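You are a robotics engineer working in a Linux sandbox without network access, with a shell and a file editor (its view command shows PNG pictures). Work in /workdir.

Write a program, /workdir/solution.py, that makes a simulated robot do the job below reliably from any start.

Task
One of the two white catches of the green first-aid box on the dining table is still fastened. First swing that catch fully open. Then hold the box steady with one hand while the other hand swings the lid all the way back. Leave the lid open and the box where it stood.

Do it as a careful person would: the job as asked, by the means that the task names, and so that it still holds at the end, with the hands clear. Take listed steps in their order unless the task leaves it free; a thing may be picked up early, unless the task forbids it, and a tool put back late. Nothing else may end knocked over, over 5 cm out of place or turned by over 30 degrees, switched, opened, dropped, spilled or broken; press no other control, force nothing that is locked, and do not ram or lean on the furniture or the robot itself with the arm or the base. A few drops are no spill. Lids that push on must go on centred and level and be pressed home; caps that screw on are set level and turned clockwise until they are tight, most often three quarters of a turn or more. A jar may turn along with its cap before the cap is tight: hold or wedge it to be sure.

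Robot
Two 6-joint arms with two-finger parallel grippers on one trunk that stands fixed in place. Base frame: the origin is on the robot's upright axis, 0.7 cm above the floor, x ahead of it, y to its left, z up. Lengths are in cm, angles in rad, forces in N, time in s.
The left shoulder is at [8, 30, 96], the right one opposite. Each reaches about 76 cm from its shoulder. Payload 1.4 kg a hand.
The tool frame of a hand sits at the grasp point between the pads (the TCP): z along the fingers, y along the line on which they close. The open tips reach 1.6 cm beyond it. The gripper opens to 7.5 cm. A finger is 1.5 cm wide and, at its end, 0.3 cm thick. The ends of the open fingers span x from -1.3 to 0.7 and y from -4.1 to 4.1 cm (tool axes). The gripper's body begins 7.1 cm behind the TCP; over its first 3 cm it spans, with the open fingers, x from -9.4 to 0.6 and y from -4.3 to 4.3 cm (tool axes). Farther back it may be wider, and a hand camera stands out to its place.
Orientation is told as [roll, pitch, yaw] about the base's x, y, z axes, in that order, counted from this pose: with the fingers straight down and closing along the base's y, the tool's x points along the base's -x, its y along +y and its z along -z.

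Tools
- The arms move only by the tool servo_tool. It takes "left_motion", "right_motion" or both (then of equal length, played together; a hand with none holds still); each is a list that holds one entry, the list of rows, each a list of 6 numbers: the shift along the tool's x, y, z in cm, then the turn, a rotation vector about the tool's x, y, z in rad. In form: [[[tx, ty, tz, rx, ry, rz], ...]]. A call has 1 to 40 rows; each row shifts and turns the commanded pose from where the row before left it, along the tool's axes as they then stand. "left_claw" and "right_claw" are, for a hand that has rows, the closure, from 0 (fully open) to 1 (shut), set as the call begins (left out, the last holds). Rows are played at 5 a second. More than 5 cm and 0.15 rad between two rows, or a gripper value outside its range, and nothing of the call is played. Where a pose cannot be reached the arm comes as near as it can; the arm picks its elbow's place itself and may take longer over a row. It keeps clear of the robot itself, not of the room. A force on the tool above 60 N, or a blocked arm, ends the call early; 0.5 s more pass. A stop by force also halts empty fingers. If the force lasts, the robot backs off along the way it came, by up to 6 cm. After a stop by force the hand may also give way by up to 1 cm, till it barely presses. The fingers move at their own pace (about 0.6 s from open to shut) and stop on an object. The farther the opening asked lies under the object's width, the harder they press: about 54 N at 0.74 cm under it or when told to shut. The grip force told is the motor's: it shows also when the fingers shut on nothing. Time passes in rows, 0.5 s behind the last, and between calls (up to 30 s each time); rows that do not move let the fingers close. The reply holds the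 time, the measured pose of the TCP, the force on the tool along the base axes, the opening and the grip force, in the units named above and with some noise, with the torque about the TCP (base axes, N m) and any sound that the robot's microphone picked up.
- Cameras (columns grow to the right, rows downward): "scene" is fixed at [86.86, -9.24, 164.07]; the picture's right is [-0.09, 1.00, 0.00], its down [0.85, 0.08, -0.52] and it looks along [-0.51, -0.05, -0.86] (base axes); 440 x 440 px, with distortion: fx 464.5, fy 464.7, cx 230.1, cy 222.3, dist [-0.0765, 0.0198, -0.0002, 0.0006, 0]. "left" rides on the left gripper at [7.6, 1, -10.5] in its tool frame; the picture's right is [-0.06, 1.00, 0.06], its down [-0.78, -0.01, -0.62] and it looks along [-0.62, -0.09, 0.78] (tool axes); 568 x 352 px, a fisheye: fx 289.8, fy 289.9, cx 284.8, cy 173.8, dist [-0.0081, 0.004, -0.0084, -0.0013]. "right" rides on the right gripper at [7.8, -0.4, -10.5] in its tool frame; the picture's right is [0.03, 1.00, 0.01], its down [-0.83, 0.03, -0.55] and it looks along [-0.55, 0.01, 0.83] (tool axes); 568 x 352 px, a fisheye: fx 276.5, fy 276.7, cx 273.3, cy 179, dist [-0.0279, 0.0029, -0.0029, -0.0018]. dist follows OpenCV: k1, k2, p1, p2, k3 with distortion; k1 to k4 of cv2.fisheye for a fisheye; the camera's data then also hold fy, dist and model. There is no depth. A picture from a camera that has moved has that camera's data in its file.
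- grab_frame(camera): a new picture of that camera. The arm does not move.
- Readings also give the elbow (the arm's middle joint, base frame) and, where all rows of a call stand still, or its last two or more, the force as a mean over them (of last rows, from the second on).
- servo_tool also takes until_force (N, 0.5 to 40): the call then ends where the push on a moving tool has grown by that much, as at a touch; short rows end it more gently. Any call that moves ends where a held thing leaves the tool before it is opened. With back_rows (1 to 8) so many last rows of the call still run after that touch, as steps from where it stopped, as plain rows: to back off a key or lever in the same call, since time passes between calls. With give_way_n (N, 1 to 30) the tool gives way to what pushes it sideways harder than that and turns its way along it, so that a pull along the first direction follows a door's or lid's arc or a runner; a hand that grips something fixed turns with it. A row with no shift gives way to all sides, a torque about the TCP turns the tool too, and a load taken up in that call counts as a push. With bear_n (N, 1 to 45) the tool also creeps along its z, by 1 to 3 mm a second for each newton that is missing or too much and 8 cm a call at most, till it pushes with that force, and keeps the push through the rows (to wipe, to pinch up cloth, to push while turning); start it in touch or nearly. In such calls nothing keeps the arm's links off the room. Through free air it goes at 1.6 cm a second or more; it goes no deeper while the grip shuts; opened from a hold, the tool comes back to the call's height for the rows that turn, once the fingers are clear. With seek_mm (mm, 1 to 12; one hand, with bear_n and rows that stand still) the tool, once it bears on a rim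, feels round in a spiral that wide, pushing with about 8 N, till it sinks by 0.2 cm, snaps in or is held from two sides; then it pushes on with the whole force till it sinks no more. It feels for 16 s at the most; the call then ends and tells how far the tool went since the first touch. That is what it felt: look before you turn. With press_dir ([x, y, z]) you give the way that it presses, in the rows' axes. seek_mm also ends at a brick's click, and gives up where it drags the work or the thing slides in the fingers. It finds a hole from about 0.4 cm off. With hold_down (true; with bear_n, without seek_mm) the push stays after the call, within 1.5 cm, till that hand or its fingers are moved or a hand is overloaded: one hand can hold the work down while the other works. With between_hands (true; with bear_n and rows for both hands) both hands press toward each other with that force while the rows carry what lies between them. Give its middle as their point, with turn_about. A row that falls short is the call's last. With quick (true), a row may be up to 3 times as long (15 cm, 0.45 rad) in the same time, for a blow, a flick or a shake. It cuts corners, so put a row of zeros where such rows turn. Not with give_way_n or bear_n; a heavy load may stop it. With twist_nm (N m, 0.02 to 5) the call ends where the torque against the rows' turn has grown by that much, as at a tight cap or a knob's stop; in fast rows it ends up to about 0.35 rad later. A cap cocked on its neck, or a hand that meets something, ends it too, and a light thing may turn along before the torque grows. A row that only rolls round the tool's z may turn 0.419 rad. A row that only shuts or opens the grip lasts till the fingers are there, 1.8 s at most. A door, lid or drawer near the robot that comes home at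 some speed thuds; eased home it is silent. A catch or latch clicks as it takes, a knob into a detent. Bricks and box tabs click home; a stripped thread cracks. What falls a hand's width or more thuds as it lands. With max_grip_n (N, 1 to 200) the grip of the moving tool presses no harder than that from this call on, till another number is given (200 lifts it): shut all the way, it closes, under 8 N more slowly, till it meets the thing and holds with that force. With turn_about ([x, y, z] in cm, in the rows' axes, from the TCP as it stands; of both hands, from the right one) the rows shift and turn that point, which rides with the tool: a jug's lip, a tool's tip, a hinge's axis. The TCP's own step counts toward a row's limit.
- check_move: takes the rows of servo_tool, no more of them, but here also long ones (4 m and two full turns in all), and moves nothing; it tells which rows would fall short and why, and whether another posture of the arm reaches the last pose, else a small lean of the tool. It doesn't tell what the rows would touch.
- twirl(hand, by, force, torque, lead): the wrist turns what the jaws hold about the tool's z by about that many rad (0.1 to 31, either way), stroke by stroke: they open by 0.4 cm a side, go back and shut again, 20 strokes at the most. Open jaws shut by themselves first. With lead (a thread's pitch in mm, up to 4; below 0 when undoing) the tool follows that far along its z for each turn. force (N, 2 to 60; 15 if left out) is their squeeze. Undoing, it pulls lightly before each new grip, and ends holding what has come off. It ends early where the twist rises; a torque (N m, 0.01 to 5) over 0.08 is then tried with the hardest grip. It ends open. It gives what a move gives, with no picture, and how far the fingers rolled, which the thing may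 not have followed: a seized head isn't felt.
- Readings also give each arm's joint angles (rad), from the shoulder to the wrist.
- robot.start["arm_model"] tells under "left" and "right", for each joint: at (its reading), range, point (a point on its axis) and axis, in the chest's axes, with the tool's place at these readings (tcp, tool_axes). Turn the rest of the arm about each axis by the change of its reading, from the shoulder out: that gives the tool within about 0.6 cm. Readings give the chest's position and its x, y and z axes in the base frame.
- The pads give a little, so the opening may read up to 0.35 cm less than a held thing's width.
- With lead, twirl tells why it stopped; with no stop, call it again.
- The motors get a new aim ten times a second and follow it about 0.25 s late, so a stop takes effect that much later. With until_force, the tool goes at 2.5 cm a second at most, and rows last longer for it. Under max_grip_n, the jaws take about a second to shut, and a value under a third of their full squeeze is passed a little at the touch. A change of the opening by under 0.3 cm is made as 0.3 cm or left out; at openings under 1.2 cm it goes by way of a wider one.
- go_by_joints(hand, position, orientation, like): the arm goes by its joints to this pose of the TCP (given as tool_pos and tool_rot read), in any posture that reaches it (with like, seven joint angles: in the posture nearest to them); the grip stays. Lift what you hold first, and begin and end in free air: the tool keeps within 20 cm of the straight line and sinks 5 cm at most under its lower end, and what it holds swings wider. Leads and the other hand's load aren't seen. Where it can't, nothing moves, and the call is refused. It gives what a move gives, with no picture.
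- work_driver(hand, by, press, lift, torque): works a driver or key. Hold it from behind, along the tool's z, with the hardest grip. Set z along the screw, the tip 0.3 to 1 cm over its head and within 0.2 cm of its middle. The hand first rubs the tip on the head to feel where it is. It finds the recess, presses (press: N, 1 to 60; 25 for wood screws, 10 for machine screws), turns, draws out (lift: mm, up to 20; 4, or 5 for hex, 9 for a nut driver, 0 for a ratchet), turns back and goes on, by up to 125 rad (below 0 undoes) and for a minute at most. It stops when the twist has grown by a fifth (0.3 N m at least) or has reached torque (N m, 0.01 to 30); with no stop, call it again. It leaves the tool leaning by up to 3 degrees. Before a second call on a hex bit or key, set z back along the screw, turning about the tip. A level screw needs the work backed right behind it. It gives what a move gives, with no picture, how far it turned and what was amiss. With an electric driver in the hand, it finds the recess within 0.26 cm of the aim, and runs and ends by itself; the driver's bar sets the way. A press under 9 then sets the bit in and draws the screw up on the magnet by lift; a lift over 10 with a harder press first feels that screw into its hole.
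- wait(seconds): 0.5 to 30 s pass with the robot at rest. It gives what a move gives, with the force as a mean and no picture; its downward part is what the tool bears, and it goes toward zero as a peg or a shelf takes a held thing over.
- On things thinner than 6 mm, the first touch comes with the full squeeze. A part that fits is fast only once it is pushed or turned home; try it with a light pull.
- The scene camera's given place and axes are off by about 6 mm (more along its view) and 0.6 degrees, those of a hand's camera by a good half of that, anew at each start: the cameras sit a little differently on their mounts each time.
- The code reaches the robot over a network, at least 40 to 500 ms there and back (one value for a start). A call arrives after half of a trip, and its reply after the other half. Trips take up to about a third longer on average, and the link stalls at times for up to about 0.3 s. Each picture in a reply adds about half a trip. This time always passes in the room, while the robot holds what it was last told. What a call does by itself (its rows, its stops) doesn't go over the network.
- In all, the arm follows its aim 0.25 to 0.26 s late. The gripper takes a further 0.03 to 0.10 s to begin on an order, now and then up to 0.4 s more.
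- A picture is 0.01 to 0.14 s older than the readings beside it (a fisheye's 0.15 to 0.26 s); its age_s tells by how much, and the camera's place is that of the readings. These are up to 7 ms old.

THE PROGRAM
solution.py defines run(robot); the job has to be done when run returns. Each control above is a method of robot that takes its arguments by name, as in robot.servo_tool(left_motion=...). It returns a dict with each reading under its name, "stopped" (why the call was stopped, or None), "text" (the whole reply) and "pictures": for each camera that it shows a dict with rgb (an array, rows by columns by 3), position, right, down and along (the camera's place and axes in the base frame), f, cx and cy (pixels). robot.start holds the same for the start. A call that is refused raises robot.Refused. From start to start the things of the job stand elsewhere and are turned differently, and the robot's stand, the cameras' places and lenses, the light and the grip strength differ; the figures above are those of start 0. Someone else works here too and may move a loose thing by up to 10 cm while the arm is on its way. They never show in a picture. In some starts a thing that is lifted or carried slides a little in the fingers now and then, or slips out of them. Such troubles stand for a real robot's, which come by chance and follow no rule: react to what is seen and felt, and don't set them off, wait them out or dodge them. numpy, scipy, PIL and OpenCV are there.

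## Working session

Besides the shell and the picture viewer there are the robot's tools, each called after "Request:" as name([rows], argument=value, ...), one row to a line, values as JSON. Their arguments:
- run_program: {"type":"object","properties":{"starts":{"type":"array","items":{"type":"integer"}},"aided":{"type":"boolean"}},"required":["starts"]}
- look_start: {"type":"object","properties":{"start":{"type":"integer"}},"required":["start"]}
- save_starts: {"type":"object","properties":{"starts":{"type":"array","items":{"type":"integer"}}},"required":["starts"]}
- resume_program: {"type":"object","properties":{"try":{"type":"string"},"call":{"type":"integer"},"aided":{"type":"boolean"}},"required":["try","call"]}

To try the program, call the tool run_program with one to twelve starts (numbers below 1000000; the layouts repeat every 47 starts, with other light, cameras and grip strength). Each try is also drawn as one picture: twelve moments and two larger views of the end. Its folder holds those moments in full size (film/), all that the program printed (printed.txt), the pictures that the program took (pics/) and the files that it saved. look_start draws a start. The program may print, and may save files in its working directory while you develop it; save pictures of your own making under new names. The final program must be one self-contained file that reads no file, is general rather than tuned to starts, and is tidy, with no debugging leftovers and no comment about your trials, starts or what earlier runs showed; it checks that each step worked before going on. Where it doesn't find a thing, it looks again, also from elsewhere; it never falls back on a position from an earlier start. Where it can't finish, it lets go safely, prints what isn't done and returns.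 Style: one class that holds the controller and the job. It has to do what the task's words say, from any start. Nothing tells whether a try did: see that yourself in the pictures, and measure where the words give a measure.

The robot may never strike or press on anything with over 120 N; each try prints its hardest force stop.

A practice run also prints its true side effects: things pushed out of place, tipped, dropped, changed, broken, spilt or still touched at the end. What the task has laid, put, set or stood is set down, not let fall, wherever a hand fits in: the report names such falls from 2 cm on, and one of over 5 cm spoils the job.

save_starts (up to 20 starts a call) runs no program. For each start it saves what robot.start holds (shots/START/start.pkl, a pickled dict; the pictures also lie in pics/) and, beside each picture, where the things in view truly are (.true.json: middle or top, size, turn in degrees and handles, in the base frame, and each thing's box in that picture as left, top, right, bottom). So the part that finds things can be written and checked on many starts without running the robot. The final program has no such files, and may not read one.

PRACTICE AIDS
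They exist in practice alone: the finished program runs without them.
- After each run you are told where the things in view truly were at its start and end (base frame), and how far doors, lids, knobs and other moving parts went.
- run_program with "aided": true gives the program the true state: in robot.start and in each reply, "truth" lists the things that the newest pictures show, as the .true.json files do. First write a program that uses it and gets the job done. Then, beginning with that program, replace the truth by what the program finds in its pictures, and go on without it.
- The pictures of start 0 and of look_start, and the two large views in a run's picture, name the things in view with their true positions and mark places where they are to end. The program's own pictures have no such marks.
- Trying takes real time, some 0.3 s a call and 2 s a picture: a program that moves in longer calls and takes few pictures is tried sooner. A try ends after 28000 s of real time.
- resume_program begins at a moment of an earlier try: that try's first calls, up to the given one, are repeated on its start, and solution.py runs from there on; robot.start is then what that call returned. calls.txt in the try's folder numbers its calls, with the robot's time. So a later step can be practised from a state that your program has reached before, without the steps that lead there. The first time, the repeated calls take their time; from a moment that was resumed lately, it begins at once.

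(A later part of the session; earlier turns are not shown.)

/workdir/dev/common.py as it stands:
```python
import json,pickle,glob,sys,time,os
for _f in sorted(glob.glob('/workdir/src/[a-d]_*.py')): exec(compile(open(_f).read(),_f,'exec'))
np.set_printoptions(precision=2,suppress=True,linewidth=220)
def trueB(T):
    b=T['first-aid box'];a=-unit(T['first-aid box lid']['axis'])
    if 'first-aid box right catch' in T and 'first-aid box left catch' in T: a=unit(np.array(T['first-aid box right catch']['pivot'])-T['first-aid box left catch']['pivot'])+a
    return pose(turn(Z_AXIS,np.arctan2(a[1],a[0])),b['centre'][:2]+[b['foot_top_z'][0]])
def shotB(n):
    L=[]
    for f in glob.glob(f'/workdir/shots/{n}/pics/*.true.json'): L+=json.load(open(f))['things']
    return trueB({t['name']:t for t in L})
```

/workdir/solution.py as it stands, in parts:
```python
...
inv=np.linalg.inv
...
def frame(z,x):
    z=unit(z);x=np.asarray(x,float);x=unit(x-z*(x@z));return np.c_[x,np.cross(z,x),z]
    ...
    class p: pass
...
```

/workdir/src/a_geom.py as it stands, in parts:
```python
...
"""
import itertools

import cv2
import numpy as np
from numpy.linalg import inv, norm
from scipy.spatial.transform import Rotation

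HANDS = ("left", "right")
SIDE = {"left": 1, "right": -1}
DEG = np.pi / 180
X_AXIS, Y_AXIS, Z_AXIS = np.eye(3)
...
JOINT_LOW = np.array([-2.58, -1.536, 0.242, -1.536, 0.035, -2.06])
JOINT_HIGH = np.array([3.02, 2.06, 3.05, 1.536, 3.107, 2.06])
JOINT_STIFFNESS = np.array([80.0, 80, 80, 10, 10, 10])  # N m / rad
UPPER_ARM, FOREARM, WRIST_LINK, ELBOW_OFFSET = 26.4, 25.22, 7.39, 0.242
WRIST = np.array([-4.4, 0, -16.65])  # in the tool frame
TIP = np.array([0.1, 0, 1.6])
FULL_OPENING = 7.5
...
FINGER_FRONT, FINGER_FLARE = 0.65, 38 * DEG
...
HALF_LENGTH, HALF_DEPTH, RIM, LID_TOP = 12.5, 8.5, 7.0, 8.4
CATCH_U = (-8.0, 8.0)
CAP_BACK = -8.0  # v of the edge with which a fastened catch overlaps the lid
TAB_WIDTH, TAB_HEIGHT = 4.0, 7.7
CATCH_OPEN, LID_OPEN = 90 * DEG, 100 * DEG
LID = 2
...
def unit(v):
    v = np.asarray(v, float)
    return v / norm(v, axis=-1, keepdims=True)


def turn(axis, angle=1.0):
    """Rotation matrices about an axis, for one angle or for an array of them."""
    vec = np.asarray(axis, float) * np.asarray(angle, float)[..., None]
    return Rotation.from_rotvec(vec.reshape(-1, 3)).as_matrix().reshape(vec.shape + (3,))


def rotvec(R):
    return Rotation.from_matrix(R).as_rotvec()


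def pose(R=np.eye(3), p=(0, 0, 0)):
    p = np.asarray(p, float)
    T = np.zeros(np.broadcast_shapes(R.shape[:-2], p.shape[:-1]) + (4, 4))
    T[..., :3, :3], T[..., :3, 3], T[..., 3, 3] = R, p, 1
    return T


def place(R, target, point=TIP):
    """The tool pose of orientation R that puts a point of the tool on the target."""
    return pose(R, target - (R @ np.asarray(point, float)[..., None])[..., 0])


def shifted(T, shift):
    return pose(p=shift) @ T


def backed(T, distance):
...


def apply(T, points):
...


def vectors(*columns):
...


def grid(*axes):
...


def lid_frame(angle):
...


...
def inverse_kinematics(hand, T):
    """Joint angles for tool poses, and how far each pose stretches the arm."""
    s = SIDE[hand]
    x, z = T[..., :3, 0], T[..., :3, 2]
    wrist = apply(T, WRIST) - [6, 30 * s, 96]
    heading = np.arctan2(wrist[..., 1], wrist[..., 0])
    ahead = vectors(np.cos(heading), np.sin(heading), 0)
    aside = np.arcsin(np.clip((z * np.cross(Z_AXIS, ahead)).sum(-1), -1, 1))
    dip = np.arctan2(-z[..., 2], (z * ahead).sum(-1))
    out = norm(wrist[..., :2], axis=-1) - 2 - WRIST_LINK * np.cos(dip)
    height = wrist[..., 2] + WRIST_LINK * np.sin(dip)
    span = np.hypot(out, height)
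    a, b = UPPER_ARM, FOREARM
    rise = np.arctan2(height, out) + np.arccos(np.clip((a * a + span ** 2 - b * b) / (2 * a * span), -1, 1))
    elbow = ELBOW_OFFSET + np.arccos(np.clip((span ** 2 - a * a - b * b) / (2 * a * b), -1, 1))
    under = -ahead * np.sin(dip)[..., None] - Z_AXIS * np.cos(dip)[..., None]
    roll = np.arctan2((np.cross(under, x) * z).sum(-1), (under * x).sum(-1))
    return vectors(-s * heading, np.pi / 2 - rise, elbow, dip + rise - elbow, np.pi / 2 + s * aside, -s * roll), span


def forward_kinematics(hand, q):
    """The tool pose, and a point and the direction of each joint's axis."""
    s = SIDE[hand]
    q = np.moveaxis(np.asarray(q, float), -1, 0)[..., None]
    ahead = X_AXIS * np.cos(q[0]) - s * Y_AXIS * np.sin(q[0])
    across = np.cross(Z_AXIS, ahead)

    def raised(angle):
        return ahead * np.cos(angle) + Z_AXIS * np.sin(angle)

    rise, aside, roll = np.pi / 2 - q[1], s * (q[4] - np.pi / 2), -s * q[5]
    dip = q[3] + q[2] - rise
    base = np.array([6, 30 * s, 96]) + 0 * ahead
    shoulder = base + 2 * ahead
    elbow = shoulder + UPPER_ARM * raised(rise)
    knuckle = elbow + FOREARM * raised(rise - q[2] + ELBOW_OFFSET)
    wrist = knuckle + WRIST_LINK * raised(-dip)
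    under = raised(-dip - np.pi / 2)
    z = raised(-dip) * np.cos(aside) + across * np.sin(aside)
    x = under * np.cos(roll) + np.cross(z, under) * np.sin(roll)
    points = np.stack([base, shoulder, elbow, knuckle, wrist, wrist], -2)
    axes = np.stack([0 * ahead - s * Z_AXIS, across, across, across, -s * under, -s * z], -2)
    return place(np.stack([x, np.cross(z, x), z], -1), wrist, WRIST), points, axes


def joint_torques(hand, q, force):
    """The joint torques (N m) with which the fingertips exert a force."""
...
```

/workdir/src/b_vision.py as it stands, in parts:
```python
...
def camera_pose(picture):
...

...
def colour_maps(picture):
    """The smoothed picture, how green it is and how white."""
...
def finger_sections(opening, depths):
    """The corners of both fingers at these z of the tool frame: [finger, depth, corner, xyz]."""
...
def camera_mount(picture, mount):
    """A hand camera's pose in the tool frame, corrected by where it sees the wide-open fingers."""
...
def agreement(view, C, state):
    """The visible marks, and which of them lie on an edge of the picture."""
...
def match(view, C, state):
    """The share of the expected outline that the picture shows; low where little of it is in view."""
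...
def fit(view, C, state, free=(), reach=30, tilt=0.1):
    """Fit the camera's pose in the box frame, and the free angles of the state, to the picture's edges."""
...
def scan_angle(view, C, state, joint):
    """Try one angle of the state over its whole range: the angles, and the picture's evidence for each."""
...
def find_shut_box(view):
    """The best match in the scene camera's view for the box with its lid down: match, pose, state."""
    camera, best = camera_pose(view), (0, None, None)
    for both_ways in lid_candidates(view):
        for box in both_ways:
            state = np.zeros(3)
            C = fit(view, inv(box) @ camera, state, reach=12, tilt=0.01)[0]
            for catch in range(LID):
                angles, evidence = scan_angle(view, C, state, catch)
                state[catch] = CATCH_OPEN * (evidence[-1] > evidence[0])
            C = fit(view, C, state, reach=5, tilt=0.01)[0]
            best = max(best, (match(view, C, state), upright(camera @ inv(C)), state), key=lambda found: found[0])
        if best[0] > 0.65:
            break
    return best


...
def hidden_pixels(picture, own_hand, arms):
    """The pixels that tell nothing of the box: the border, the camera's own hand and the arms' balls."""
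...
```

View /tmp/m.jpg

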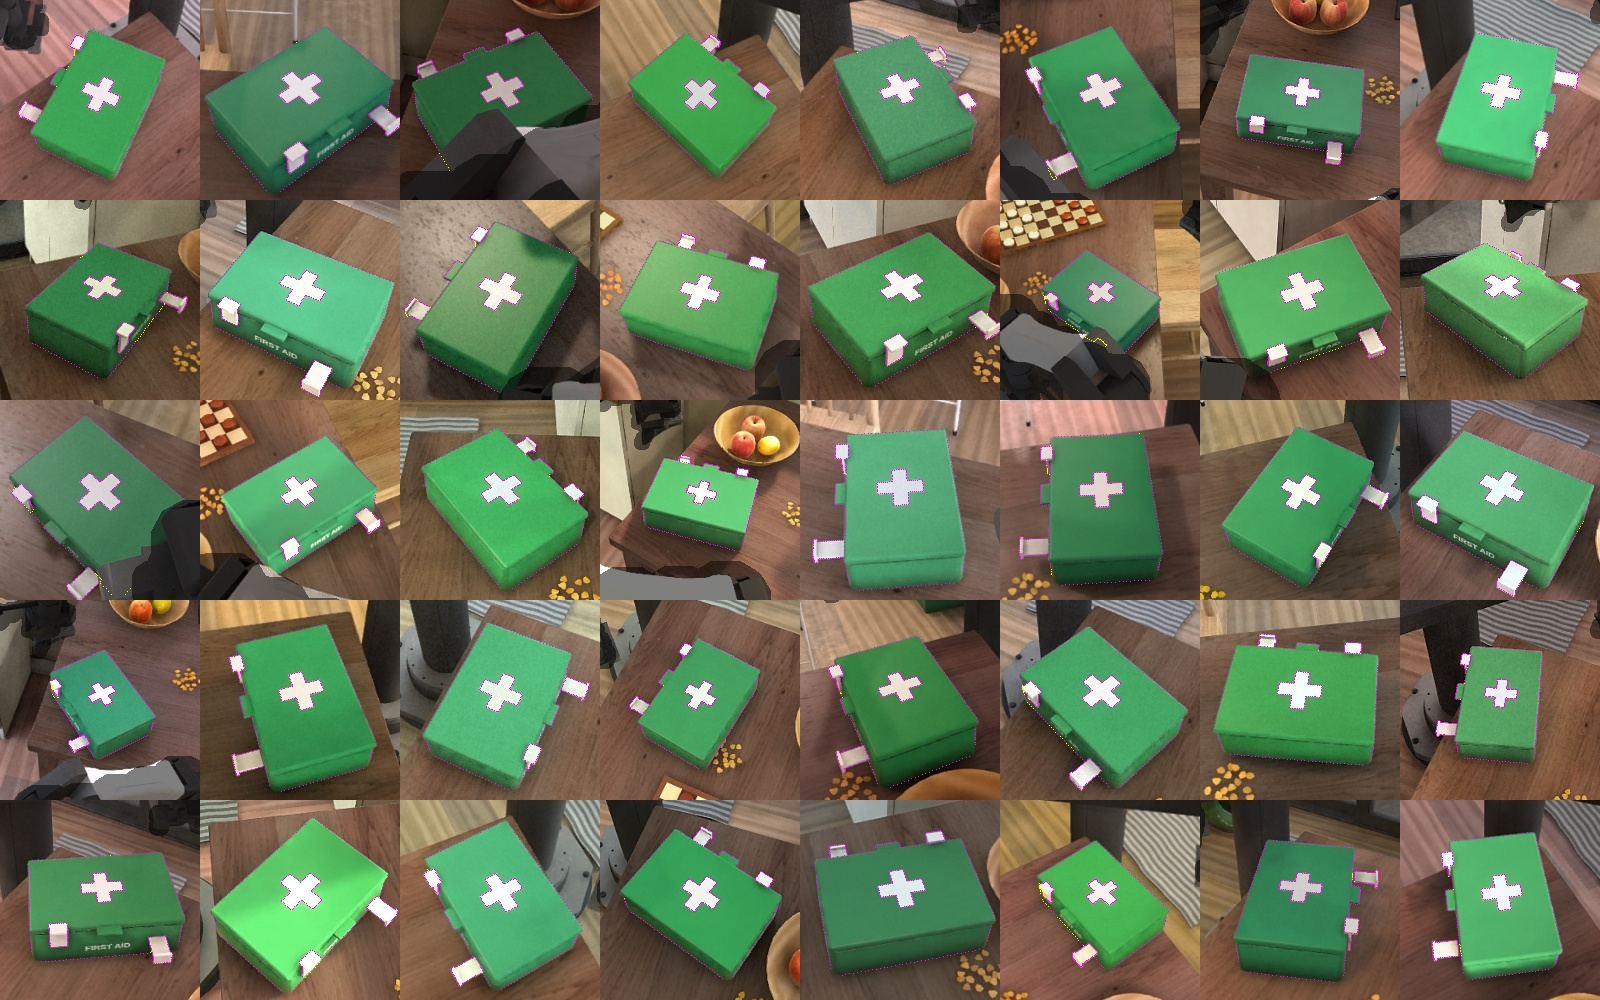

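```bash
cd /workdir/src; cat > c_plan.py <<'E'
# ---------------------------------------------------------------- planning

# Balls (x, y, z, radius) in the tool frame that cover the hand but for its fingertips.
HAND_BALLS = np.array(
    [(x, s * y, z, r) for s in (-1, 1) for x, y, z, r in
     [(-0.5, 2.6, -4.5, 1.2), (-4.2, 2.6, -4.5, 1.2), (-1.2, 3, -8.6, 2), (-4.4, 3, -8.6, 2), (-7.6, 3, -8.6, 2)]]
    + [(-4.4, 0, -12, 4), (-4.4, 0, -16.6, 4.5), (2, 0, -11.5, 1.5), (5, 0, -11.5, 1.5), (8.6, 0, -11.4, 2.4)])
ARM_RADII = np.r_[HAND_BALLS[:, 3], 4.5, 4, 4, 4, 5, 4, 4, 4, 5]
CLUTTER_HEIGHT = 8.0  # room left under wrists and cameras for whatever else stands on the table
PRY_PRESS = 38.0
RIM_OPENING = 2.6
UNFIT = 1000.0

# A grip on the lid's tab, in the shut lid's frame: the tool's orientation, how it turns against the lid
# over the swing, the spot on the tab, the point of the tool on it, and the tab's width between the pads.
Grip = namedtuple("Grip", "R spin spot pad width cost")
# A hold on the box: shut fingertips against a wall with this outward normal, then, from the lid
# angle crack on, a pinch over that wall's rim.
Hold = namedtuple("Hold", "brace normal crack pinch cost")


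def pick(options, index):
    return type(options)(*(field[index] for field in options))


def joined(*families):
    return type(families[0])(*map(np.concatenate, zip(*families)))


def cheapest(cost, most):
    return np.argsort(cost)[:min(most, (cost < UNFIT / 4).sum())]


def penalty(value, good, bad):
    """0 where a value is good, rising to 1 where it gets bad, and over UNFIT beyond that."""
    x = np.maximum((value - good) / (bad - good), 0)
    return np.where(x > 1, UNFIT * x, x * x)


def hover(G):
    return shifted(backed(G, 4), 2.5 * Z_AXIS)


def arm_balls(hand, T, q):
    joints = forward_kinematics(hand, q)[1]
    forearm = np.linspace(joints[..., 3, :], joints[..., 2, :], 4, endpoint=False, axis=-2)
    upper_arm = np.linspace(joints[..., 2, :], joints[..., 1, :], 5, axis=-2)
    return np.concatenate([apply(T, HAND_BALLS[:, :3]), forearm, upper_arm], -2)


def lid_clearance(balls, angle):
    local = apply(lid_frame(-angle), balls) - (RIM + LID_TOP) / 2 * Z_AXIS
    gap = norm(np.maximum(np.abs(local) - [HALF_LENGTH, HALF_DEPTH, (LID_TOP - RIM) / 2], 0), axis=-1)
    return (gap - ARM_RADII).min(-1)


def arm_clearance(balls, others):
    gap = cdist(balls.reshape(-1, 3), others).reshape(*balls.shape[:-1], -1)
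    return (gap - ARM_RADII[:, None] - ARM_RADII).min((-1, -2))


def joint_margin(q):
    return np.minimum(q - JOINT_LOW, JOINT_HIGH - q).min(-1)


def rate(hand, box, G, lid=0.0):
    """How awkward tool poses G (box frame) are; also their joint angles and the balls of the arm."""
    q, span = inverse_kinematics(hand, box @ G)
    world = arm_balls(hand, box @ G, q)
    balls = apply(inv(box), world)
    cost = (3 * penalty(span, 45, 50.7) + 2 * penalty(joint_margin(q), 0.35, 0.1)
            + penalty((world[..., 0] - ARM_RADII)[..., :len(HAND_BALLS)].min(-1), 21, 15)
            + penalty((balls[..., 2] - ARM_RADII)[..., 10:].min(-1), CLUTTER_HEIGHT + 3, CLUTTER_HEIGHT + 0.3)
            + penalty(lid_clearance(balls, lid), 2, 0.3))
    return cost, q, balls


def fingertip_corners(G):
    return apply(G, finger_sections(0, TIP[2:]).reshape(-1, 3))


def plan_pry(box, catch):
    """The hand and the pose that set the shut fingertips on the lid, right behind a catch.

    The fingers part toward the catch, and the one next to it stands a little higher than the other.
    """
    tilt, skew, lean, flip = grid(np.arange(10, 41, 3) * DEG, np.arange(-24, 25, 6) * DEG,
                                  np.arange(-50, 51, 5) * DEG, [0, np.pi])
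    R = turn(Z_AXIS, skew) @ turn(-X_AXIS, tilt) @ turn(Y_AXIS, np.pi + lean) @ turn(Z_AXIS, flip)
    corners = fingertip_corners(pose(R))
    lowest = corners[np.arange(len(R)), corners[..., 2].argmin(1)]
    G = pose(R, vectors(CATCH_U[catch] - lowest[:, 0], CAP_BACK - corners[..., 1].min(1), LID_TOP - lowest[:, 2]))
    plans = []
    for hand in HANDS:
        cost, q, _ = rate(hand, box, G)
        torque = joint_torques(hand, q, -PRY_PRESS * Z_AXIS)
        cost += (0.3 * rate(hand, box, hover(G))[0] + 6 * penalty(np.abs(torque[:, 3:]).max(1), 1.5, 7)
                 + penalty(joint_margin(q + torque / JOINT_STIFFNESS), 0.25, 0.05)
                 + 6 * penalty(tilt, 13 * DEG, 41 * DEG) + 2 * penalty(np.abs(skew), 0, 25 * DEG)
                 + penalty(np.abs(lean), 0, 51 * DEG))
        plans += [(cost[i], hand, G[i]) for i in cheapest(cost, 1)]
    return min(plans, key=lambda plan: plan[0])[1:] if plans else None


def end_grips():
    """Grips across the tab's length, in which the tab can pivot between the pads as the lid swings.

    The hand leans over the lid by an angle that goes from first to last (below 0: out in front of it),
    and along the box by slant; flip is 1 with the camera on the side of the lid's top, else -1.
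    """
    ways = [(first, last, 0, flip) for flip, low, high in ((1, -160, 44), (-1, -195, 0))
            for first in range(-76, high + 1, 4) for last in range(first, low - 1, -10)]
    ways += [(first, last, slant, 1) for slant in (-16, -8, 8, 16)
             for first in range(0, 45, 4) for last in range(first, -17, -4)]
    first, last, slant, flip = (np.array(ways) * [DEG, DEG, DEG, 1]).T
    R = turn(-X_AXIS, first) @ turn(Y_AXIS, np.pi + slant) @ turn(Z_AXIS, flip * np.pi / 2)
    edge = np.clip(first + (flip < 0) * FINGER_FLARE, 0, 1)
    stand_off = np.maximum(1.05, (0.75 + 0.7 * np.sin(edge)) / np.cos(edge))
    depth = np.minimum(0.8, 0.95 - TAB_WIDTH / 2 * np.abs(np.sin(slant))) - 0.3 * np.sin(edge)
    cost = 2 * ((last - first) / LID_OPEN) ** 2 + 6 * np.abs(slant) + 2 * penalty(edge, 15 * DEG, 46 * DEG)
    return Grip(R, vectors(first - last, 0, 0), vectors(0, -HALF_DEPTH - stand_off, TAB_HEIGHT),
                vectors(0, 0, depth), np.full(len(R), TAB_WIDTH), cost)


def face_grips():
    """Grips across the tab's thickness; the hand comes from the front (bearing 0) or from a side."""
    flip, bearing, dip, swerve, last_dip = grid([-1, 1], np.arange(-50, 91, 10) * DEG, np.arange(25, 46, 5) * DEG,
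                                                np.arange(-40, 41, 20) * DEG, np.arange(-30, 31, 15) * DEG)

    def orientation(bearing, dip):
        return turn(Z_AXIS, -flip * bearing) @ turn(-X_AXIS, np.pi / 2 + dip) @ turn(Z_AXIS, (1 + flip) * np.pi / 2)

    R = orientation(bearing, dip)
    spin = rotvec(orientation(np.clip(bearing + swerve, -50 * DEG, 90 * DEG), last_dip) @ inv(R))
    cost = (2 * (norm(spin, axis=1) / 1.2) ** 2 + 3 * penalty(dip, 10 * DEG, 46 * DEG)
            + penalty(np.abs(last_dip), 0, 31 * DEG))
    spot = vectors(-flip * np.clip(3 * bearing, -1.2, 1.2), -HALF_DEPTH - 0.9, TAB_HEIGHT)
    return Grip(R, spin, spot, np.tile([0, 0, 1.15], (len(R), 1)), np.full(len(R), TAB_THICKNESS), cost)


def tab_pose(grip, angle):
    """The tool pose (box frame) of a grip on the tab, with the lid at that angle."""
    return lid_frame(angle) @ place(turn(grip.spin, min(angle / LID_OPEN, 1)) @ grip.R, grip.spot, grip.pad)


def finger_points(G, opening):
    return apply(G, finger_sections(opening, np.linspace(1.6, -5.7, 20)).reshape(-1, 3))


def against_wall(G, normal):
    """Poses G, shifted till the shut fingers just touch the wall with this outward normal."""
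    nearest = np.einsum("...ki,...i->...k", finger_points(G, 0), normal).min(-1)
    return shifted(G, normal * (np.abs(normal) @ [HALF_LENGTH, HALF_DEPTH, 0] - nearest)[..., None])


def end_holds():
    """Holds on an end wall; the hand tilts outward, clear of the lid, and may lean along the wall."""
    end, v, tilt, lean, flip = grid([-1, 1], np.arange(-6, 5, 2), np.arange(35, 56, 5) * DEG,
                                    np.arange(-50, 51, 10) * DEG, [-1, 1])
    R = turn(Y_AXIS, end * tilt) @ turn(X_AXIS, np.pi + lean) @ turn(Z_AXIS, flip * np.pi / 2)
    pinch = place(R, vectors(end * (HALF_LENGTH - 0.5), v, RIM - 0.6 - 0.55 * np.tan(tilt)))
    points = finger_points(pinch, RIM_OPENING)
    elevation = np.arctan2(points[..., 2] + 0.8 - RIM, HALF_DEPTH - points[..., 1])
    crack = np.where(np.abs(points[..., 0]) < HALF_LENGTH, elevation, 0).max(1)
    cost = 8 * penalty(crack, 8 * DEG, 52 * DEG) + 3 * penalty(tilt, 33 * DEG, 61 * DEG) + (lean / (60 * DEG)) ** 2
    normal = vectors(end, 0, 0)
    return Hold(against_wall(pinch, normal), normal, crack, pinch, cost)


def back_holds():
    """Holds against the back wall throughout the swing, for when no end wall can be reached."""
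    u, tilt, heading, flip = grid(np.arange(-10, 11, 5), np.arange(50, 71, 10) * DEG,
                                  np.arange(-40, 41, 20) * DEG, [-1, 1])
    R = turn(Z_AXIS, heading) @ turn(X_AXIS, np.pi - tilt) @ turn(Z_AXIS, (1 + flip) * np.pi / 2)
    normal = np.tile(Y_AXIS, (len(R), 1))
    brace = against_wall(place(R, vectors(u, HALF_DEPTH, RIM - 2.5)), normal)
    return Hold(brace, normal, np.full(len(R), LID_OPEN), brace, 15 + np.abs(u) / 10 + heading ** 2)


def plan_swings(hand, box, angles):
    """The best feasible grips for a hand to carry the tab through the lid's arc, and the arm's balls on it."""
    grips = joined(end_grips(), face_grips())
    G = np.stack([tab_pose(grips, angle) for angle in angles], 1)
    cost, q, balls = rate(hand, box, G, angles)
    cost = (grips.cost + cost.max(1) + cost.mean(1) + penalty(np.abs(np.diff(q, axis=1)).max((1, 2)), 0.3, 0.7)
            + 0.3 * rate(hand, box, hover(G[:, 0]))[0] + 0.3 * rate(hand, box, backed(G[:, -1], 4), LID_OPEN)[0])
    keep = cheapest(cost, 300)
    return pick(grips._replace(cost=cost), keep), balls[keep]


def plan_holds(hand, box, angles):
    """The best feasible holds for a hand, and the arm's balls in them."""
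    for holds in (end_holds(), back_holds()):
        cost, _, balls = rate(hand, box, holds.pinch)
        swept = np.min([lid_clearance(balls, angle) for angle in angles], axis=0)
        cost += (holds.cost + penalty(swept, 1.5, 0.2) + 0.3 * rate(hand, box, holds.brace)[0]
                 + 0.3 * rate(hand, box, hover(holds.brace))[0])
        for i in cheapest(cost, 80):
            yield pick(holds._replace(cost=cost), i), balls[i]


def plan_lid(box):
    """Which hand swings the lid with what grip, and how the other one holds the box."""
    angles = np.linspace(0, LID_OPEN, 11)
    plans = []
    for swinger, holder in itertools.permutations(HANDS):
        grips, swing_balls = plan_swings(swinger, box, angles)
        for hold, hold_balls in plan_holds(holder, box, angles) if len(swing_balls) else ():
            cost = hold.cost + grips.cost + 3 * penalty(arm_clearance(swing_balls[:, ::2], hold_balls).min(1), 7, 2)
            plans += [(cost[i], swinger, pick(grips, i), holder, hold) for i in cheapest(cost, 1)]
    return min(plans, key=lambda plan: plan[0])[1:] if plans else None


def plan_travel(hand, box, start, goal, other_balls):
    """Tool poses (base frame) from start to goal, joint by joint, arched over the table as far as needed."""
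    first, last = inverse_kinematics(hand, np.array([start, goal]))[0]
    share = np.linspace(0, 1, 4 + int(np.abs(last - first).max() / 0.08))[1:, None]
    direct = forward_kinematics(hand, first + share * (last - first))[0]
    toward_shoulder = unit((SHOULDER * [1, SIDE[hand], 1] - direct[:, :3, 3]) * [1, 1, 0])
    arch = np.sin(np.pi * share) ** 0.7 * (share < 1)
    best = None
    for lift, pull in itertools.product((0, 3, 6, 10, 15), (0, 4, 8, 14)):
        path = shifted(direct, arch * (lift * Z_AXIS + pull * toward_shoulder))
        q, span = inverse_kinematics(hand, path)
        balls = arm_balls(hand, path, q)
        height = np.minimum((balls[..., 2] - ARM_RADII).min(1), finger_points(path, FULL_OPENING)[..., 2].min(1))
        floor = min(box[2, 3] + LID_TOP + 3, height[-1])
        shortfall = np.max([floor - height, span - max(50.7, span[-1]), 4 - arm_clearance(balls, other_balls),
                            20 * (0.05 - joint_margin(q))], axis=0)
        cost = 20 * np.maximum(shortfall, 0).sum() + lift + pull
        if best is None or cost < best[0]:
            best = cost, path
    return best[1]


E
cat > d_job.py <<'E'
# ---------------------------------------------------------------- the job

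def motion_rows(start, path, step):
    """servo_tool rows that lead from a pose through the poses of a path."""
    rows = []
    for goal in path:
        spin, shift = rotvec(start[:3, :3].T @ goal[:3, :3]), goal[:3, 3] - start[:3, 3]
        share = np.linspace(0, 1, 2 + int(max(norm(shift) / step, norm(spin) / 0.14)))
        poses = pose(start[:3, :3] @ turn(spin, share), start[:3, 3] + share[:, None] * shift)
        steps = inv(poses[:-1]) @ poses[1:]
        rows += np.c_[steps[:, :3, 3], rotvec(steps[:, :3, :3])].tolist()
        start = goal
    return rows


def require(condition, trouble):
    if not condition:
        raise RuntimeError(trouble)


class FirstAidOpener:
    """Drives the two soft arms by their cameras, and does the job with them."""

    def __init__(self, robot):
        self.robot = robot
        self.reading = robot.start
        self.home = {hand: self.measured(hand) for hand in HANDS}
        self.aim = dict(self.home)
        self.mount = {}
        for hand in HANDS:
            picture = robot.start["pictures"][hand]
            self.mount[hand] = camera_mount(picture, inv(self.home[hand]) @ camera_pose(picture))
        # Where a hand truly is, against its readings: a shift (base frame) and a turn (tool frame).
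        self.error = {hand: (np.zeros(3), np.eye(3)) for hand in HANDS}
        self.box = None
        self.state = np.zeros(3)

    # ---- readings

    def measured(self, hand):
        R = Rotation.from_euler("xyz", self.reading[f"{hand}_tool_rot"]).as_matrix() @ np.diag([-1.0, 1, -1])
        return pose(R, self.reading[f"{hand}_tool_pos"])

    def opening(self, hand):
        return self.reading[f"{hand}_grip_width"]

    def balls(self, hand):
        T = self.measured(hand)
        return arm_balls(hand, T, inverse_kinematics(hand, T)[0])

    def where(self, hand):
        """The hand's true pose in the box frame."""
        shift, twist = self.error[hand]
        return inv(self.box) @ shifted(self.measured(hand) @ pose(twist), shift)

    def as_read(self, hand, G):
        """What the readings tell when the hand truly is at G of the box frame."""
        shift, twist = self.error[hand]
        return shifted(self.box @ G, -shift) @ pose(twist.T)

    # ---- motion

    def play(self, paths, step=1.0, rest=1, **options):
        """Lead the aims of one or both hands along their paths (base frame)."""
        rows = {hand: motion_rows(self.aim[hand], path, step) for hand, path in paths.items()}
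        count = max(map(len, rows.values())) + rest
        rows = {hand: own + [[0.0] * 6] * (count - len(own)) for hand, own in rows.items()}
        for first in range(0, count, 40):
            chunk = {hand: own[first:first + 40] for hand, own in rows.items()}
            self.reading = self.robot.servo_tool(**{f"{hand}_motion": [own] for hand, own in chunk.items()}, **options)
            if self.reading["stopped"]:
                self.aim = {hand: self.measured(hand) for hand in HANDS}
                raise RuntimeError(f"the arm was stopped ({self.reading['stopped']})")
            for hand, own in chunk.items():
                for row in own:
                    self.aim[hand] = self.aim[hand] @ pose(turn(row[3:]), row[:3])

    def grip(self, hand, opening, force=200, rest=5):
        self.play({hand: []}, rest=rest, max_grip_n=force, **{f"{hand}_claw": 1 - opening / FULL_OPENING})

    def travel(self, hand, goal, opening):
        other, = set(HANDS) - {hand}
        path = plan_travel(hand, self.box, self.aim[hand], goal, self.balls(other))
        self.play({hand: path}, step=3, rest=3, max_grip_n=200, **{f"{hand}_claw": 1 - opening / FULL_OPENING})

    def aims_for(self, hand, path):
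        """Aims for a path (box frame) that keep the lead which each joint now needs against friction and sag."""
        now, aim = inverse_kinematics(hand, np.array([self.measured(hand), self.aim[hand]]))[0]
        goals = inverse_kinematics(hand, self.as_read(hand, np.array(path)))[0]
        lead = np.clip(aim - now, -MOST_LEAD, MOST_LEAD)
        back = np.maximum(0, (now - goals) * np.sign(lead))
        aims = goals + lead - np.clip(lead, -back, back)
        return forward_kinematics(hand, np.clip(aims, JOINT_LOW + 0.01, JOINT_HIGH - 0.01))[0]

    def move(self, hand, *path, step=1.0):
        self.play({hand: self.aims_for(hand, path)}, step)

    def miss(self, hand, G):
        return apply(self.where(hand), TIP) - apply(G, TIP)

    def settle(self, hand, G, tolerance=0.12, tries=4):
        for _ in range(tries):
            self.move(hand, G)
            if norm(self.miss(hand, G)) < tolerance:
                break

    def approach(self, hand, G, tolerance):
        """Bring the fingertips to a pose, and check by the hand's camera that they got there."""
        for _ in range(3):
            self.settle(hand, G, tolerance * 0.6)
            self.locate(hand)
            if norm(self.miss(hand, G)) < tolerance:
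                return
        require(norm(self.miss(hand, G)) < 2.5 * tolerance, f"the {hand} hand does not get to its place")

    def press(self, hand, force):
        """Aim beyond where the hand is, so that the joints' springs make the fingertips exert a force."""
        q = inverse_kinematics(hand, self.measured(hand))[0]
        goal = q + joint_torques(hand, q, self.box[:3, :3] @ force) / JOINT_STIFFNESS
        steps = np.linspace(inverse_kinematics(hand, self.aim[hand])[0], goal, 5)[1:]
        self.play({hand: forward_kinematics(hand, steps)[0]}, step=1.5)

    # ---- looking

    def view(self, camera, picture=None):
        picture = picture or self.robot.grab_frame(camera=camera)["pictures"][camera]
        own_hand = (self.mount[camera], self.opening(camera)) if camera in HANDS else None
        arms = []
        for hand in set(HANDS) - {camera}:
            fingers = finger_sections(self.opening(hand), np.array([1, -0.5, -2.5])).mean(2).reshape(-1, 3)
            arms += [(self.balls(hand), ARM_RADII), (apply(self.measured(hand), fingers), [0.3, 0.8, 1.5] * 2)]
        return dict(picture, maps=colour_maps(picture), hidden=hidden_pixels(picture, own_hand, arms),
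                    slack=2.5 if own_hand else 1.2)

    def locate(self, hand, free=()):
        """Find the hand against the box by its camera; gives the view and the camera's pose in the box frame."""
        view, guess = self.view(hand), self.where(hand) @ self.mount[hand]
        best = (-1,)
        for reach, nudge in [(20, 0 * X_AXIS), (45, 0 * X_AXIS), *[(30, n) for n in 1.5 * np.r_[np.eye(3), -np.eye(3)]]]:
            C, state = fit(view, shifted(guess, nudge), self.state, free, reach)
            best = max(best, (match(view, C, state), C, state), key=lambda found: found[0])
            if best[0] > 0.75:
                break
        quality, C, state = best
        true, read = self.box @ C @ inv(self.mount[hand]), self.measured(hand)
        shift, twist = true[:3, 3] - read[:3, 3], read[:3, :3].T @ true[:3, :3]
        require(quality > 0.5 and norm(shift) < 5 and norm(rotvec(twist)) < 13 * DEG,
                f"the {hand} camera does not see the box where it should be")
        self.error[hand], self.state = (shift, twist), state
        return view, C

    def find_box(self, picture=None):
        quality, box, state = find_shut_box(self.view("scene", picture))
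        require(quality > 0.7, "the first-aid box is not to be seen")
        self.box, self.state = box, state
        self.error = {hand: (np.zeros(3), twist) for hand, (_, twist) in self.error.items()}

    def read_catch(self, hand, catch):
        """Measure a catch's angle by a hand's camera."""
        self.state[catch] = CATCH_OPEN
        view, C = self.locate(hand)
        angles, evidence = scan_angle(view, C, self.state, catch)
        self.state[catch] = angles[evidence.argmax()]
        return self.state[catch]

    # ---- the catch

    def pry_catch(self, catch, force):
        """Pin the box down with one fingertip on its lid, and let the other finger push the catch off it."""
        plan = plan_pry(self.box, catch)
        require(plan, "the catch is out of reach")
        hand, G = plan
        self.travel(hand, self.as_read(hand, hover(G)), FULL_OPENING)
        self.locate(hand)
        self.grip(hand, 0, rest=3)
        self.approach(hand, shifted(G, [0, 0.7, 1.2]), 0.4)
        self.approach(hand, shifted(G, [0, 0.25, 0.35]), 0.2)
        self.settle(hand, shifted(G, [0, 0.03, 0.05]), tries=2)
        for share in (0.15, 0.55, 1):
            self.press(hand, -share * force * Z_AXIS)
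        self.grip(hand, 2.2, rest=3)
        for share in (0.4, 0):
            self.press(hand, -share * force * Z_AXIS)
        self.move(hand, shifted(self.where(hand), 1.5 * Z_AXIS), hover(G))
        self.grip(hand, FULL_OPENING, rest=3)
        angle = self.read_catch(hand, catch)
        self.travel(hand, self.home[hand], FULL_OPENING)
        require(angle > 80 * DEG, "the catch is not open")

    # ---- the lid

    def take_tab(self, hand, grip):
        G = tab_pose(grip, 0)
        self.travel(hand, self.as_read(hand, hover(G)), grip.width + 2)
        self.locate(hand)
        self.approach(hand, shifted(backed(G, 1.8), [0, -0.3, 0.2]), 0.4)
        self.approach(hand, G, 0.2)
        self.grip(hand, 0, TAB_SQUEEZE)
        self.check_tab(hand, grip)

    def check_tab(self, hand, grip):
        require(-0.45 < self.opening(hand) - grip.width < 1.2, "the lid's tab is not between the fingers")

    def brace_box(self, hand, hold):
        self.travel(hand, self.as_read(hand, hover(hold.brace)), FULL_OPENING)
        self.locate(hand)
        self.grip(hand, 0, rest=3)
        self.approach(hand, shifted(hold.brace, 0.8 * hold.normal), 0.4)
        self.settle(hand, shifted(hold.brace, -0.15 * hold.normal), tries=2)
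        self.locate(hand)

    def pinch_wall(self, hand, hold):
        self.move(hand, shifted(backed(hold.pinch, 2), 0.3 * hold.normal))
        self.grip(hand, RIM_OPENING, rest=2)
        self.locate(hand, [LID])
        self.approach(hand, hold.pinch, 0.25)
        self.grip(hand, 0, WALL_SQUEEZE)
        require(self.opening(hand) > 0.3, "the box's wall is not between the fingers")

    def carry_lid(self, hand, grip, start, end, **others):
        angles = np.linspace(start, end, 2 + int(abs(end - start) / (2.5 * DEG)))[1:]
        self.play({hand: self.aims_for(hand, [tab_pose(grip, angle) for angle in angles])}, step=2)
        self.state[LID] = min(end, LID_OPEN)
        self.check_tab(hand, grip)

    def open_lid(self):
        plan = plan_lid(self.box)
        require(plan, "the lid is out of reach")
        swinger, grip, holder, hold = plan
        self.take_tab(swinger, grip)
        self.brace_box(holder, hold)
        self.carry_lid(swinger, grip, 0, hold.crack + 3 * DEG)
        if hold.crack < LID_OPEN:
            self.pinch_wall(holder, hold)
            for start, end in itertools.pairwise(np.linspace(hold.crack + 3 * DEG, LID_OPEN, 5)):
                self.carry_lid(swinger, grip, start, end)
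        self.view("scene"), self.view(swinger), self.view(holder)
        self.grip(swinger, grip.width + 2.5)
        self.move(swinger, backed(self.where(swinger), 6))
        self.grip(holder, RIM_OPENING)
        self.move(holder, backed(self.where(holder), 6))

    def do_job(self):
        self.find_box(self.reading["pictures"]["scene"])
        for catch in range(LID):
            if self.state[catch] < 80 * DEG:
                self.pry_catch(catch, PRY_PRESS)
        self.open_lid()


def run(robot):
    FirstAidOpener(robot).do_job()
E
python3 - <<'E'
s=open('a_geom.py').read()
s=s.replace("import itertools\n","import itertools\nfrom collections import namedtuple\n").replace("from scipy.spatial.transform","from scipy.spatial.distance import cdist\nfrom scipy.spatial.transform")
s=s.replace("TAB_WIDTH, TAB_HEIGHT = 4.0, 7.7","TAB_WIDTH, TAB_THICKNESS, TAB_HEIGHT = 4.0, 0.6, 7.7\nTAB_SQUEEZE, WALL_SQUEEZE = 16, 10")
s=s.replace("WRIST = np.array","SHOULDER = np.array([6.0, 30, 96])\nMOST_LEAD = 0.04  # how far a joint's aim may run ahead to overcome friction and sag\nWRIST = np.array")
s=s.replace("- [6, 30 * s, 96]","- SHOULDER * [1, s, 1]").replace("np.array([6, 30 * s, 96])","SHOULDER * [1, s, 1]")
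open('a_geom.py','w').write(s)
s=open('b_vision.py').read()
s=s.replace("CATCH_OPEN * (evidence[-1] > evidence[0])","0 if evidence[0] > max(evidence[-1], 0) else CATCH_OPEN").replace("angles, evidence = scan_angle(view, C, state, catch)","evidence = scan_angle(view, C, state, catch)[1]")
open('b_vision.py','w').write(s)
E
cat > /workdir/dev/hooks.py <<'E'


# ======== dev hooks
import pickle,traceback
np.set_printoptions(precision=2,suppress=True,linewidth=220)
_LOG=[];_OUT=open('log.txt','w')
def _p(*a): print(*a,file=_OUT,flush=True)
class _Proxy:
    def __init__(s,r):
        s.r=r;s.start=r.start;s.Refused=r.Refused;s.T={};s.n=0;s.B0=None;s.note(r.start);s.job=None;s.maxd=0
    def note(s,r):
        for t in r.get('truth') or []: s.T[t['name']]=t
        if s.B0 is None and 'first-aid box lid' in s.T: s.B0=s.B();s.y0=s.T['first-aid box']['yaw']
    def B(s):
        b=s.T['first-aid box'];a=-unit(s.T['first-aid box lid']['axis']);return pose(turn(Z_AXIS,np.arctan2(a[1],a[0])),b['centre'][:2]+[b['foot_top_z'][0]])
    def st(s):
        if s.B0 is None: return ''
        b=s.T['first-aid box'];d=apply(inv(s.B0),b['centre'])-[0,0,3.5];s.maxd=max(s.maxd,norm(d))
        return 'ang %s box %s %d %d'%([s.T.get('first-aid box '+k,{}).get('now') for k in('left catch','right catch','lid')],d.round(1),(b['yaw']-s.y0+90)%180-90,b['tilt'])
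    def servo_tool(s,**k):
        r=s.r.servo_tool(**k);s.n+=1;s.note(r);return r
    def grab_frame(s,**k):
        r=s.r.grab_frame(**k);s.n+=1;s.note(r);return r
    def __getattr__(s,k):
        s.n+=1;return getattr(s.r,k)
class _Dev(FirstAidOpener):
    def play(s,paths,*a,**k):
        try: return super().play(paths,*a,**k)
        finally:
            r=s.reading;ex=[l for l in r.get('text','').split('\n') if not l.startswith(('left_','right_','chest','clock'))]
            for h in paths:
                dq=inverse_kinematics(h,s.aim[h])[0]-inverse_kinematics(h,s.measured(h))[0]
                _p('  %3d %5.1f'%(s.robot.n,r['clock']),h[0],apply(s.where(h),TIP) if s.box is not None else '','dq',(1e3*dq).astype(int),'F',np.round(r[h+'_wrist_force']).astype(int),'w',r['left_grip_width'],r['right_grip_width'],s.robot.st(),*ex)
            if ex: print('  ',s.robot.n,*ex)
    def view(s,c,p=None):
        v=super().view(c,p);_LOG.append(dict(cam=c,view={k:x for k,x in v.items() if k!='maps'},T=dict(s.robot.T),read={k:x for k,x in s.reading.items() if k!='pictures'},box=s.box,state0=s.state.copy(),n=s.robot.n))
        if c in HANDS and s.box is not None: _LOG[-1].update(guess=s.where(c)@s.mount[c],mount=s.mount[c])
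        return v
    def locate(s,h,*a,**k):
        t0=apply(s.where(h),TIP);v,C=super().locate(h,*a,**k);_LOG[-1].update(C=C,state=s.state.copy())
        _p('      LOC',len(_LOG)-1,h[0],'%.2f'%match(v,C,s.state),len(agreement(v,C,s.state)[0]),'tip',apply(s.where(h),TIP),'jump',apply(s.where(h),TIP)-t0,'err',s.error[h][0].round(1),(rotvec(s.error[h][1])/DEG).round(1),(s.state/DEG).round(1))
        return v,C
def _wrap(n):
    f=getattr(FirstAidOpener,n)
    def g(s,*a,**k):
        _p(n,*[x for x in a if isinstance(x,(str,int,float))])
        try: r=f(s,*a,**k)
        except Exception as e: _p('!!',n,e);raise
        if n not in('carry_lid',): print(n,s.robot.n,s.robot.st(),'w',s.reading['left_grip_width'],s.reading['right_grip_width'])
        return r
    setattr(_Dev,n,g)
for _n in 'pry_catch take_tab brace_box pinch_wall carry_lid open_lid find_box lower_catch let_go put_back seat_lid'.split():
    if hasattr(FirstAidOpener,_n): _wrap(_n)
_pp,_pl=plan_pry,plan_lid
def plan_pry(*a,**k):
    r=_pp(*a,**k)
    if r: _p('PLAN pry',r[0],'z',r[1][:3,2],'y',r[1][:3,1],'x',r[1][:3,0])
    return r
def plan_lid(*a,**k):
    r=_pl(*a,**k)
    if r: _p('PLAN lid',r[0],'w',r[1].width,'z',r[1].R[:,2],'x',r[1].R[:,0],'spin',r[1].spin/DEG,'tip',apply(tab_pose(r[1],0),TIP),'hold',apply(r[3].pinch,TIP),'z',r[3].pinch[:3,2],'crack %.0f'%(r[3].crack/DEG))
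    return r
def run(robot):
    r=_Proxy(robot)
    try: _Dev(r).do_job()
    except Exception as e: _p(traceback.format_exc());print('EXC',repr(e))
    print('END',r.st(),'maxd %.1f'%r.maxd)
    pickle.dump(_LOG,open('log.pkl','wb'))
E
cat > /workdir/build.sh <<'E'
#!/bin/sh
cd /workdir; cat src/[a-d]_*.py > solution.py
[ "$1" = dev ] && cat dev/hooks.py >> solution.py
python3 -m py_compile solution.py && wc -l solution.py
E
chmod +x /workdir/build.sh; /workdir/build.sh dev
cat > /workdir/dev/p1.py <<'E'
exec(open('/workdir/dev/common.py').read())
for n in range(40):
    B=shotB(n);t=time.time();r=plan_lid(B);p=plan_pry(B,0)
    print(n,B[:2,3].round(),int(np.degrees(np.arctan2(-B[1,1],-B[0,1]))),p[0][0],p[1][:3,2],end=' | ')
    if r: print(r[0][0],r[1].width,'z',r[1].R[:,2],'spin',(r[1].spin/DEG).round(),'%.1f'%r[1].cost,'hold',apply(r[3].pinch,TIP)[:2],'z',r[3].pinch[:3,2],'crack %.0f'%(r[3].crack/DEG),'%.1f'%r[3].cost,'%.1fs'%(time.time()-t))
    else: print('NONE')
E
python3 /workdir/dev/p1.py
```

```text
986 solution.py
0 [ 50. -13.] -110 r [ 0.17 -0.17 -0.97] | r 4.0 z [ 0.    0.59 -0.81] spin [120.   0.   0.] 3.0 hold [-12.  -6.] z [ 0.7  -0.17 -0.7 ] crack 14 1.3 1.1s
1 [51.  0.] 92 l [-0.64 -0.13 -0.75] | r 4.0 z [-0.28 -0.51 -0.82] spin [48.  0.  0.] 3.9 hold [12. -6.] z [-0.7   0.17 -0.7 ] crack 13 1.1 0.9s
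2 [50. -1.] 82 l [-0.64 -0.17 -0.75] | r 4.0 z [-0.28 -0.51 -0.82] spin [40.  0.  0.] 3.6 hold [12. -6.] z [-0.7   0.17 -0.7 ] crack 13 1.0 1.0s
3 [46.  2.] 158 l [ 0.44 -0.11 -0.89] | r 0.6 z [-0.85  0.31 -0.42] spin [ 9. 23.  0.] 1.9 hold [-12.  -6.] z [ 0.7   0.17 -0.7 ] crack 13 1.0 0.7s
4 [49. 11.] 101 l [-0.5  -0.19 -0.84] | l 0.6 z [-0.16  0.89 -0.42] spin [35. 20. 38.] 2.7 hold [12. -2.] z [-0.7  -0.17 -0.7 ] crack 19 1.7 0.8s
5 [47. -2.] 68 l [-0.62 -0.24 -0.75] | r 4.0 z [-0.14 -0.52 -0.84] spin [40.  0.  0.] 2.3 hold [12. -6.] z [-0.71 -0.   -0.71] crack 12 0.9 1.0s
6 [55. 10.] -124 l [ 0.26 -0.17 -0.95] | r 4.0 z [ 0.    0.64 -0.77] spin [150.   0.   0.] 6.4 hold [-12.  -6.] z [ 0.71 -0.   -0.71] crack 12 0.9 0.6s
7 [48.  2.] 58 l [-0.57 -0.18 -0.8 ] | r 4.0 z [ 0.   -0.64 -0.77] spin [50.  0.  0.] 5.2 hold [12. -6.] z [-0.71 -0.   -0.71] crack 12 0.9 0.7s
8 [55.  5.] -5 r [ 0.6  -0.25 -0.76] | l 4.0 z [-0.14 -0.64 -0.76] spin [48.  0.  0.] 7.8 hold [-12.  -2.] z [ 0.75 -0.17 -0.63] crack 15 1.4 0.5s
9 [ 57. -12.] -44 r [ 0.26 -0.27 -0.93] | r 0.6 z [ 0.89  0.16 -0.42] spin [ 14. -38.  19.] 2.4 hold [-10.    10.16] z [ 0.49 -0.59 -0.64] crack 100 17.8 0.6s
10 [51. -2.] -26 r [ 0.26 -0.27 -0.93] | r 0.6 z [ 0.89  0.16 -0.42] spin [ 3. -9. 20.] 1.8 hold [12.  0.] z [-0.61 -0.5  -0.61] crack 34 6.5 0.5s
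11 [54. -2.] -117 l [ 0.34 -0.21 -0.92] | r 4.0 z [ 0.    0.59 -0.81] spin [140.   0.   0.] 4.1 hold [-12.  -6.] z [ 0.71 -0.   -0.71] crack 12 0.9 0.8s
12 [59.  1.] -37 r [ 0.5  -0.24 -0.83] | r 0.6 z [ 0.89  0.16 -0.42] spin [ 14. -38.  19.] 4.2 hold [-10.    10.16] z [ 0.49 -0.59 -0.64] crack 100 17.8 0.5s
13 [55. -2.] 91 l [-0.72 -0.05 -0.7 ] | l 0.6 z [-0.45  0.78 -0.42] spin [26. 31. 38.] 3.2 hold [12.  2.] z [-0.81 -0.17 -0.56] crack 20 2.8 0.7s
14 [47.  2.] -55 r [ 0.17 -0.22 -0.96] | l 4.0 z [ 0.   -0.59 -0.81] spin [50.  0.  0.] 2.4 hold [-12.  -6.] z [ 0.71 -0.   -0.71] crack 12 0.9 0.8s
15 [47. 10.] 77 l [-0.44 -0.16 -0.88] | l 0.6 z [-0.31  0.85 -0.42] spin [22. 13. 20.] 1.6 hold [12. -6.] z [-0.66 -0.34 -0.66] crack 15 2.4 0.6s
16 [48.  7.] 28 l [-0.57 -0.18 -0.8 ] | l 0.6 z [-0.89  0.16 -0.42] spin [  9.  24. -20.] 1.7 hold [-12.  -2.] z [ 0.61 -0.5  -0.61] crack 27 5.4 0.5s
17 [57. -2.] 156 r [-0.72 -0.05 -0.7 ] | r 0.6 z [-0.78  0.45 -0.42] spin [14. 38. 19.] 2.6 hold [-12.  -6.] z [ 0.61  0.5  -0.61] crack 13 2.8 0.5s
18 [58. -5.] 78 r [-0.71 -0.26 -0.66] | l 0.6 z [-0.45  0.78 -0.42] spin [26. 31. 38.] 3.4 hold [12.  2.] z [-0.81 -0.17 -0.56] crack 20 2.8 0.6s
19 [51. 11.] 61 l [-0.57 -0.14 -0.81] | l 0.6 z [-0.69  0.58 -0.42] spin [ 19.  16. -20.] 2.0 hold [12.  4.] z [-0.77 -0.34 -0.54] crack 35 7.0 0.6s
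20 [53.  2.] -19 r [ 0.42 -0.25 -0.87] | l 4.0 z [-0.14 -0.64 -0.76] spin [52.  0.  0.] 8.3 hold [-12.  -6.] z [ 0.71 -0.   -0.71] crack 12 0.9 0.5s
21 [55. 10.] -47 l [ 0.26 -0.31 -0.91] | l 4.0 z [ 0.14 -0.58 -0.8 ] spin [44.  0.  0.] 4.6 hold [-12.  -6.] z [ 0.71 -0.   -0.71] crack 12 0.9 0.6s
22 [53.  8.] 90 l [-0.57 -0.14 -0.81] | l 0.6 z [-0.31  0.85 -0.42] spin [20. 16. 39.] 2.0 hold [12.  0.] z [-0.75 -0.17 -0.63] crack 18 1.7 0.9s
23 [54.  3.] -48 r [ 0.34 -0.26 -0.9 ] | r 0.6 z [ 0.77  0.28 -0.57] spin [ 10. -17.  20.] 2.0 hold [-12.   2.] z [ 0.77 -0.34 -0.54] crack 23 4.0 0.6s
24 [51. 10.] -174 l [ 0.34 -0.16 -0.93] | l 4.0 z [ 0.    0.59 -0.81] spin [120.   0.   0.] 3.3 hold [12. -6.] z [-0.7   0.17 -0.7 ] crack 13 1.0 0.6s
25 [53.  7.] -36 r [ 0.42 -0.2  -0.88] | l 4.0 z [ 0.   -0.64 -0.77] spin [50.  0.  0.] 5.0 hold [-12.  -6.] z [ 0.71 -0.   -0.71] crack 12 0.9 0.6s
26 [54. -5.] 40 r [-0.42 -0.38 -0.82] | r 4.0 z [ 0.   -0.64 -0.77] spin [50.  0.  0.] 6.5 hold [12. -6.] z [-0.71 -0.   -0.71] crack 12 0.9 0.6s
27 [ 60. -12.] -149 l [ 0.64 -0.17 -0.75] | r 4.0 z [ 0.    0.59 -0.81] spin [140.   0.   0.] 4.1 hold [-12.  -6.] z [ 0.7   0.17 -0.7 ] crack 13 1.0 0.6s
28 [57. -4.] -46 r [ 0.34 -0.26 -0.9 ] | r 0.6 z [ 0.7   0.12 -0.71] spin [  5. -14.  20.] 4.7 hold [-12.   0.] z [ 0.61 -0.5  -0.61] crack 34 9.5 0.5s
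29 [54. -7.] -63 r [ 0.26 -0.22 -0.94] | r 0.6 z [ 0.58  0.69 -0.42] spin [ 19. -16.  -0.] 2.1 hold [-12.   2.] z [ 0.72 -0.34 -0.6 ] crack 28 3.4 0.6s
30 [56. -5.] -147 l [ 0.5  -0.19 -0.84] | r 4.0 z [ 0.    0.59 -0.81] spin [140.   0.   0.] 4.0 hold [-12.  -6.] z [ 0.7   0.17 -0.7 ] crack 13 1.0 0.6s
31 [44. -0.] -118 l [ 0.09 -0.17 -0.98] | r 4.0 z [ 0.    0.59 -0.81] spin [120.   0.   0.] 3.0 hold [-12.   0.] z [ 0.71 -0.   -0.71] crack 27 3.0 0.5s
32 [52. 14.] -1 l [-0.37 -0.27 -0.89] | l 4.0 z [ 0.   -0.59 -0.81] spin [60.  0.  0.] 2.4 hold [-12.  -2.] z [ 0.75 -0.17 -0.63] crack 15 1.4 0.5s
33 [51.  5.] -5 r [ 0.5  -0.24 -0.83] | l 4.0 z [ 0.   -0.59 -0.81] spin [70.  0.  0.] 4.4 hold [-12.  -6.] z [ 0.7  -0.17 -0.7 ] crack 14 1.0 0.5s
34 [48. 10.] -33 l [-0.09 -0.27 -0.96] | l 4.0 z [ 0.   -0.53 -0.85] spin [60.  0.  0.] 1.5 hold [-12.  -6.] z [ 0.71 -0.   -0.71] crack 12 0.9 0.7s
35 [52. -7.] 112 l [-0.72  0.03 -0.7 ] | l 4.0 z [ 0.    0.59 -0.81] spin [150.   0.   0.] 4.9 hold [12. -6.] z [-0.71 -0.   -0.71] crack 12 1.0 0.7s
36 [56.  3.] 126 l [-0.65  0.07 -0.75] | l 4.0 z [ 0.    0.59 -0.81] spin [140.   0.   0.] 4.4 hold [12. -6.] z [-0.71 -0.   -0.71] crack 12 0.9 0.7s
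37 [46.  5.] -43 r [ 0.26 -0.22 -0.94] | l 4.0 z [ 0.   -0.53 -0.85] spin [60.  0.  0.] 1.5 hold [-12.  -6.] z [ 0.71 -0.   -0.71] crack 12 0.9 0.6s
38 [ 55. -11.] 58 r [-0.61 -0.32 -0.72] | r 4.0 z [-0.14 -0.58 -0.8 ] spin [44.  0.  0.] 4.6 hold [12. -6.] z [-0.71 -0.   -0.71] crack 12 0.9 0.6s
39 [44.  6.] -67 l [ 0.09 -0.22 -0.97] | l 4.0 z [ 0.   -0.47 -0.88] spin [50.  0.  0.] 1.1 hold [-12.  -6.] z [ 0.7   0.17 -0.7 ] crack 12 1.1 0.6s
```

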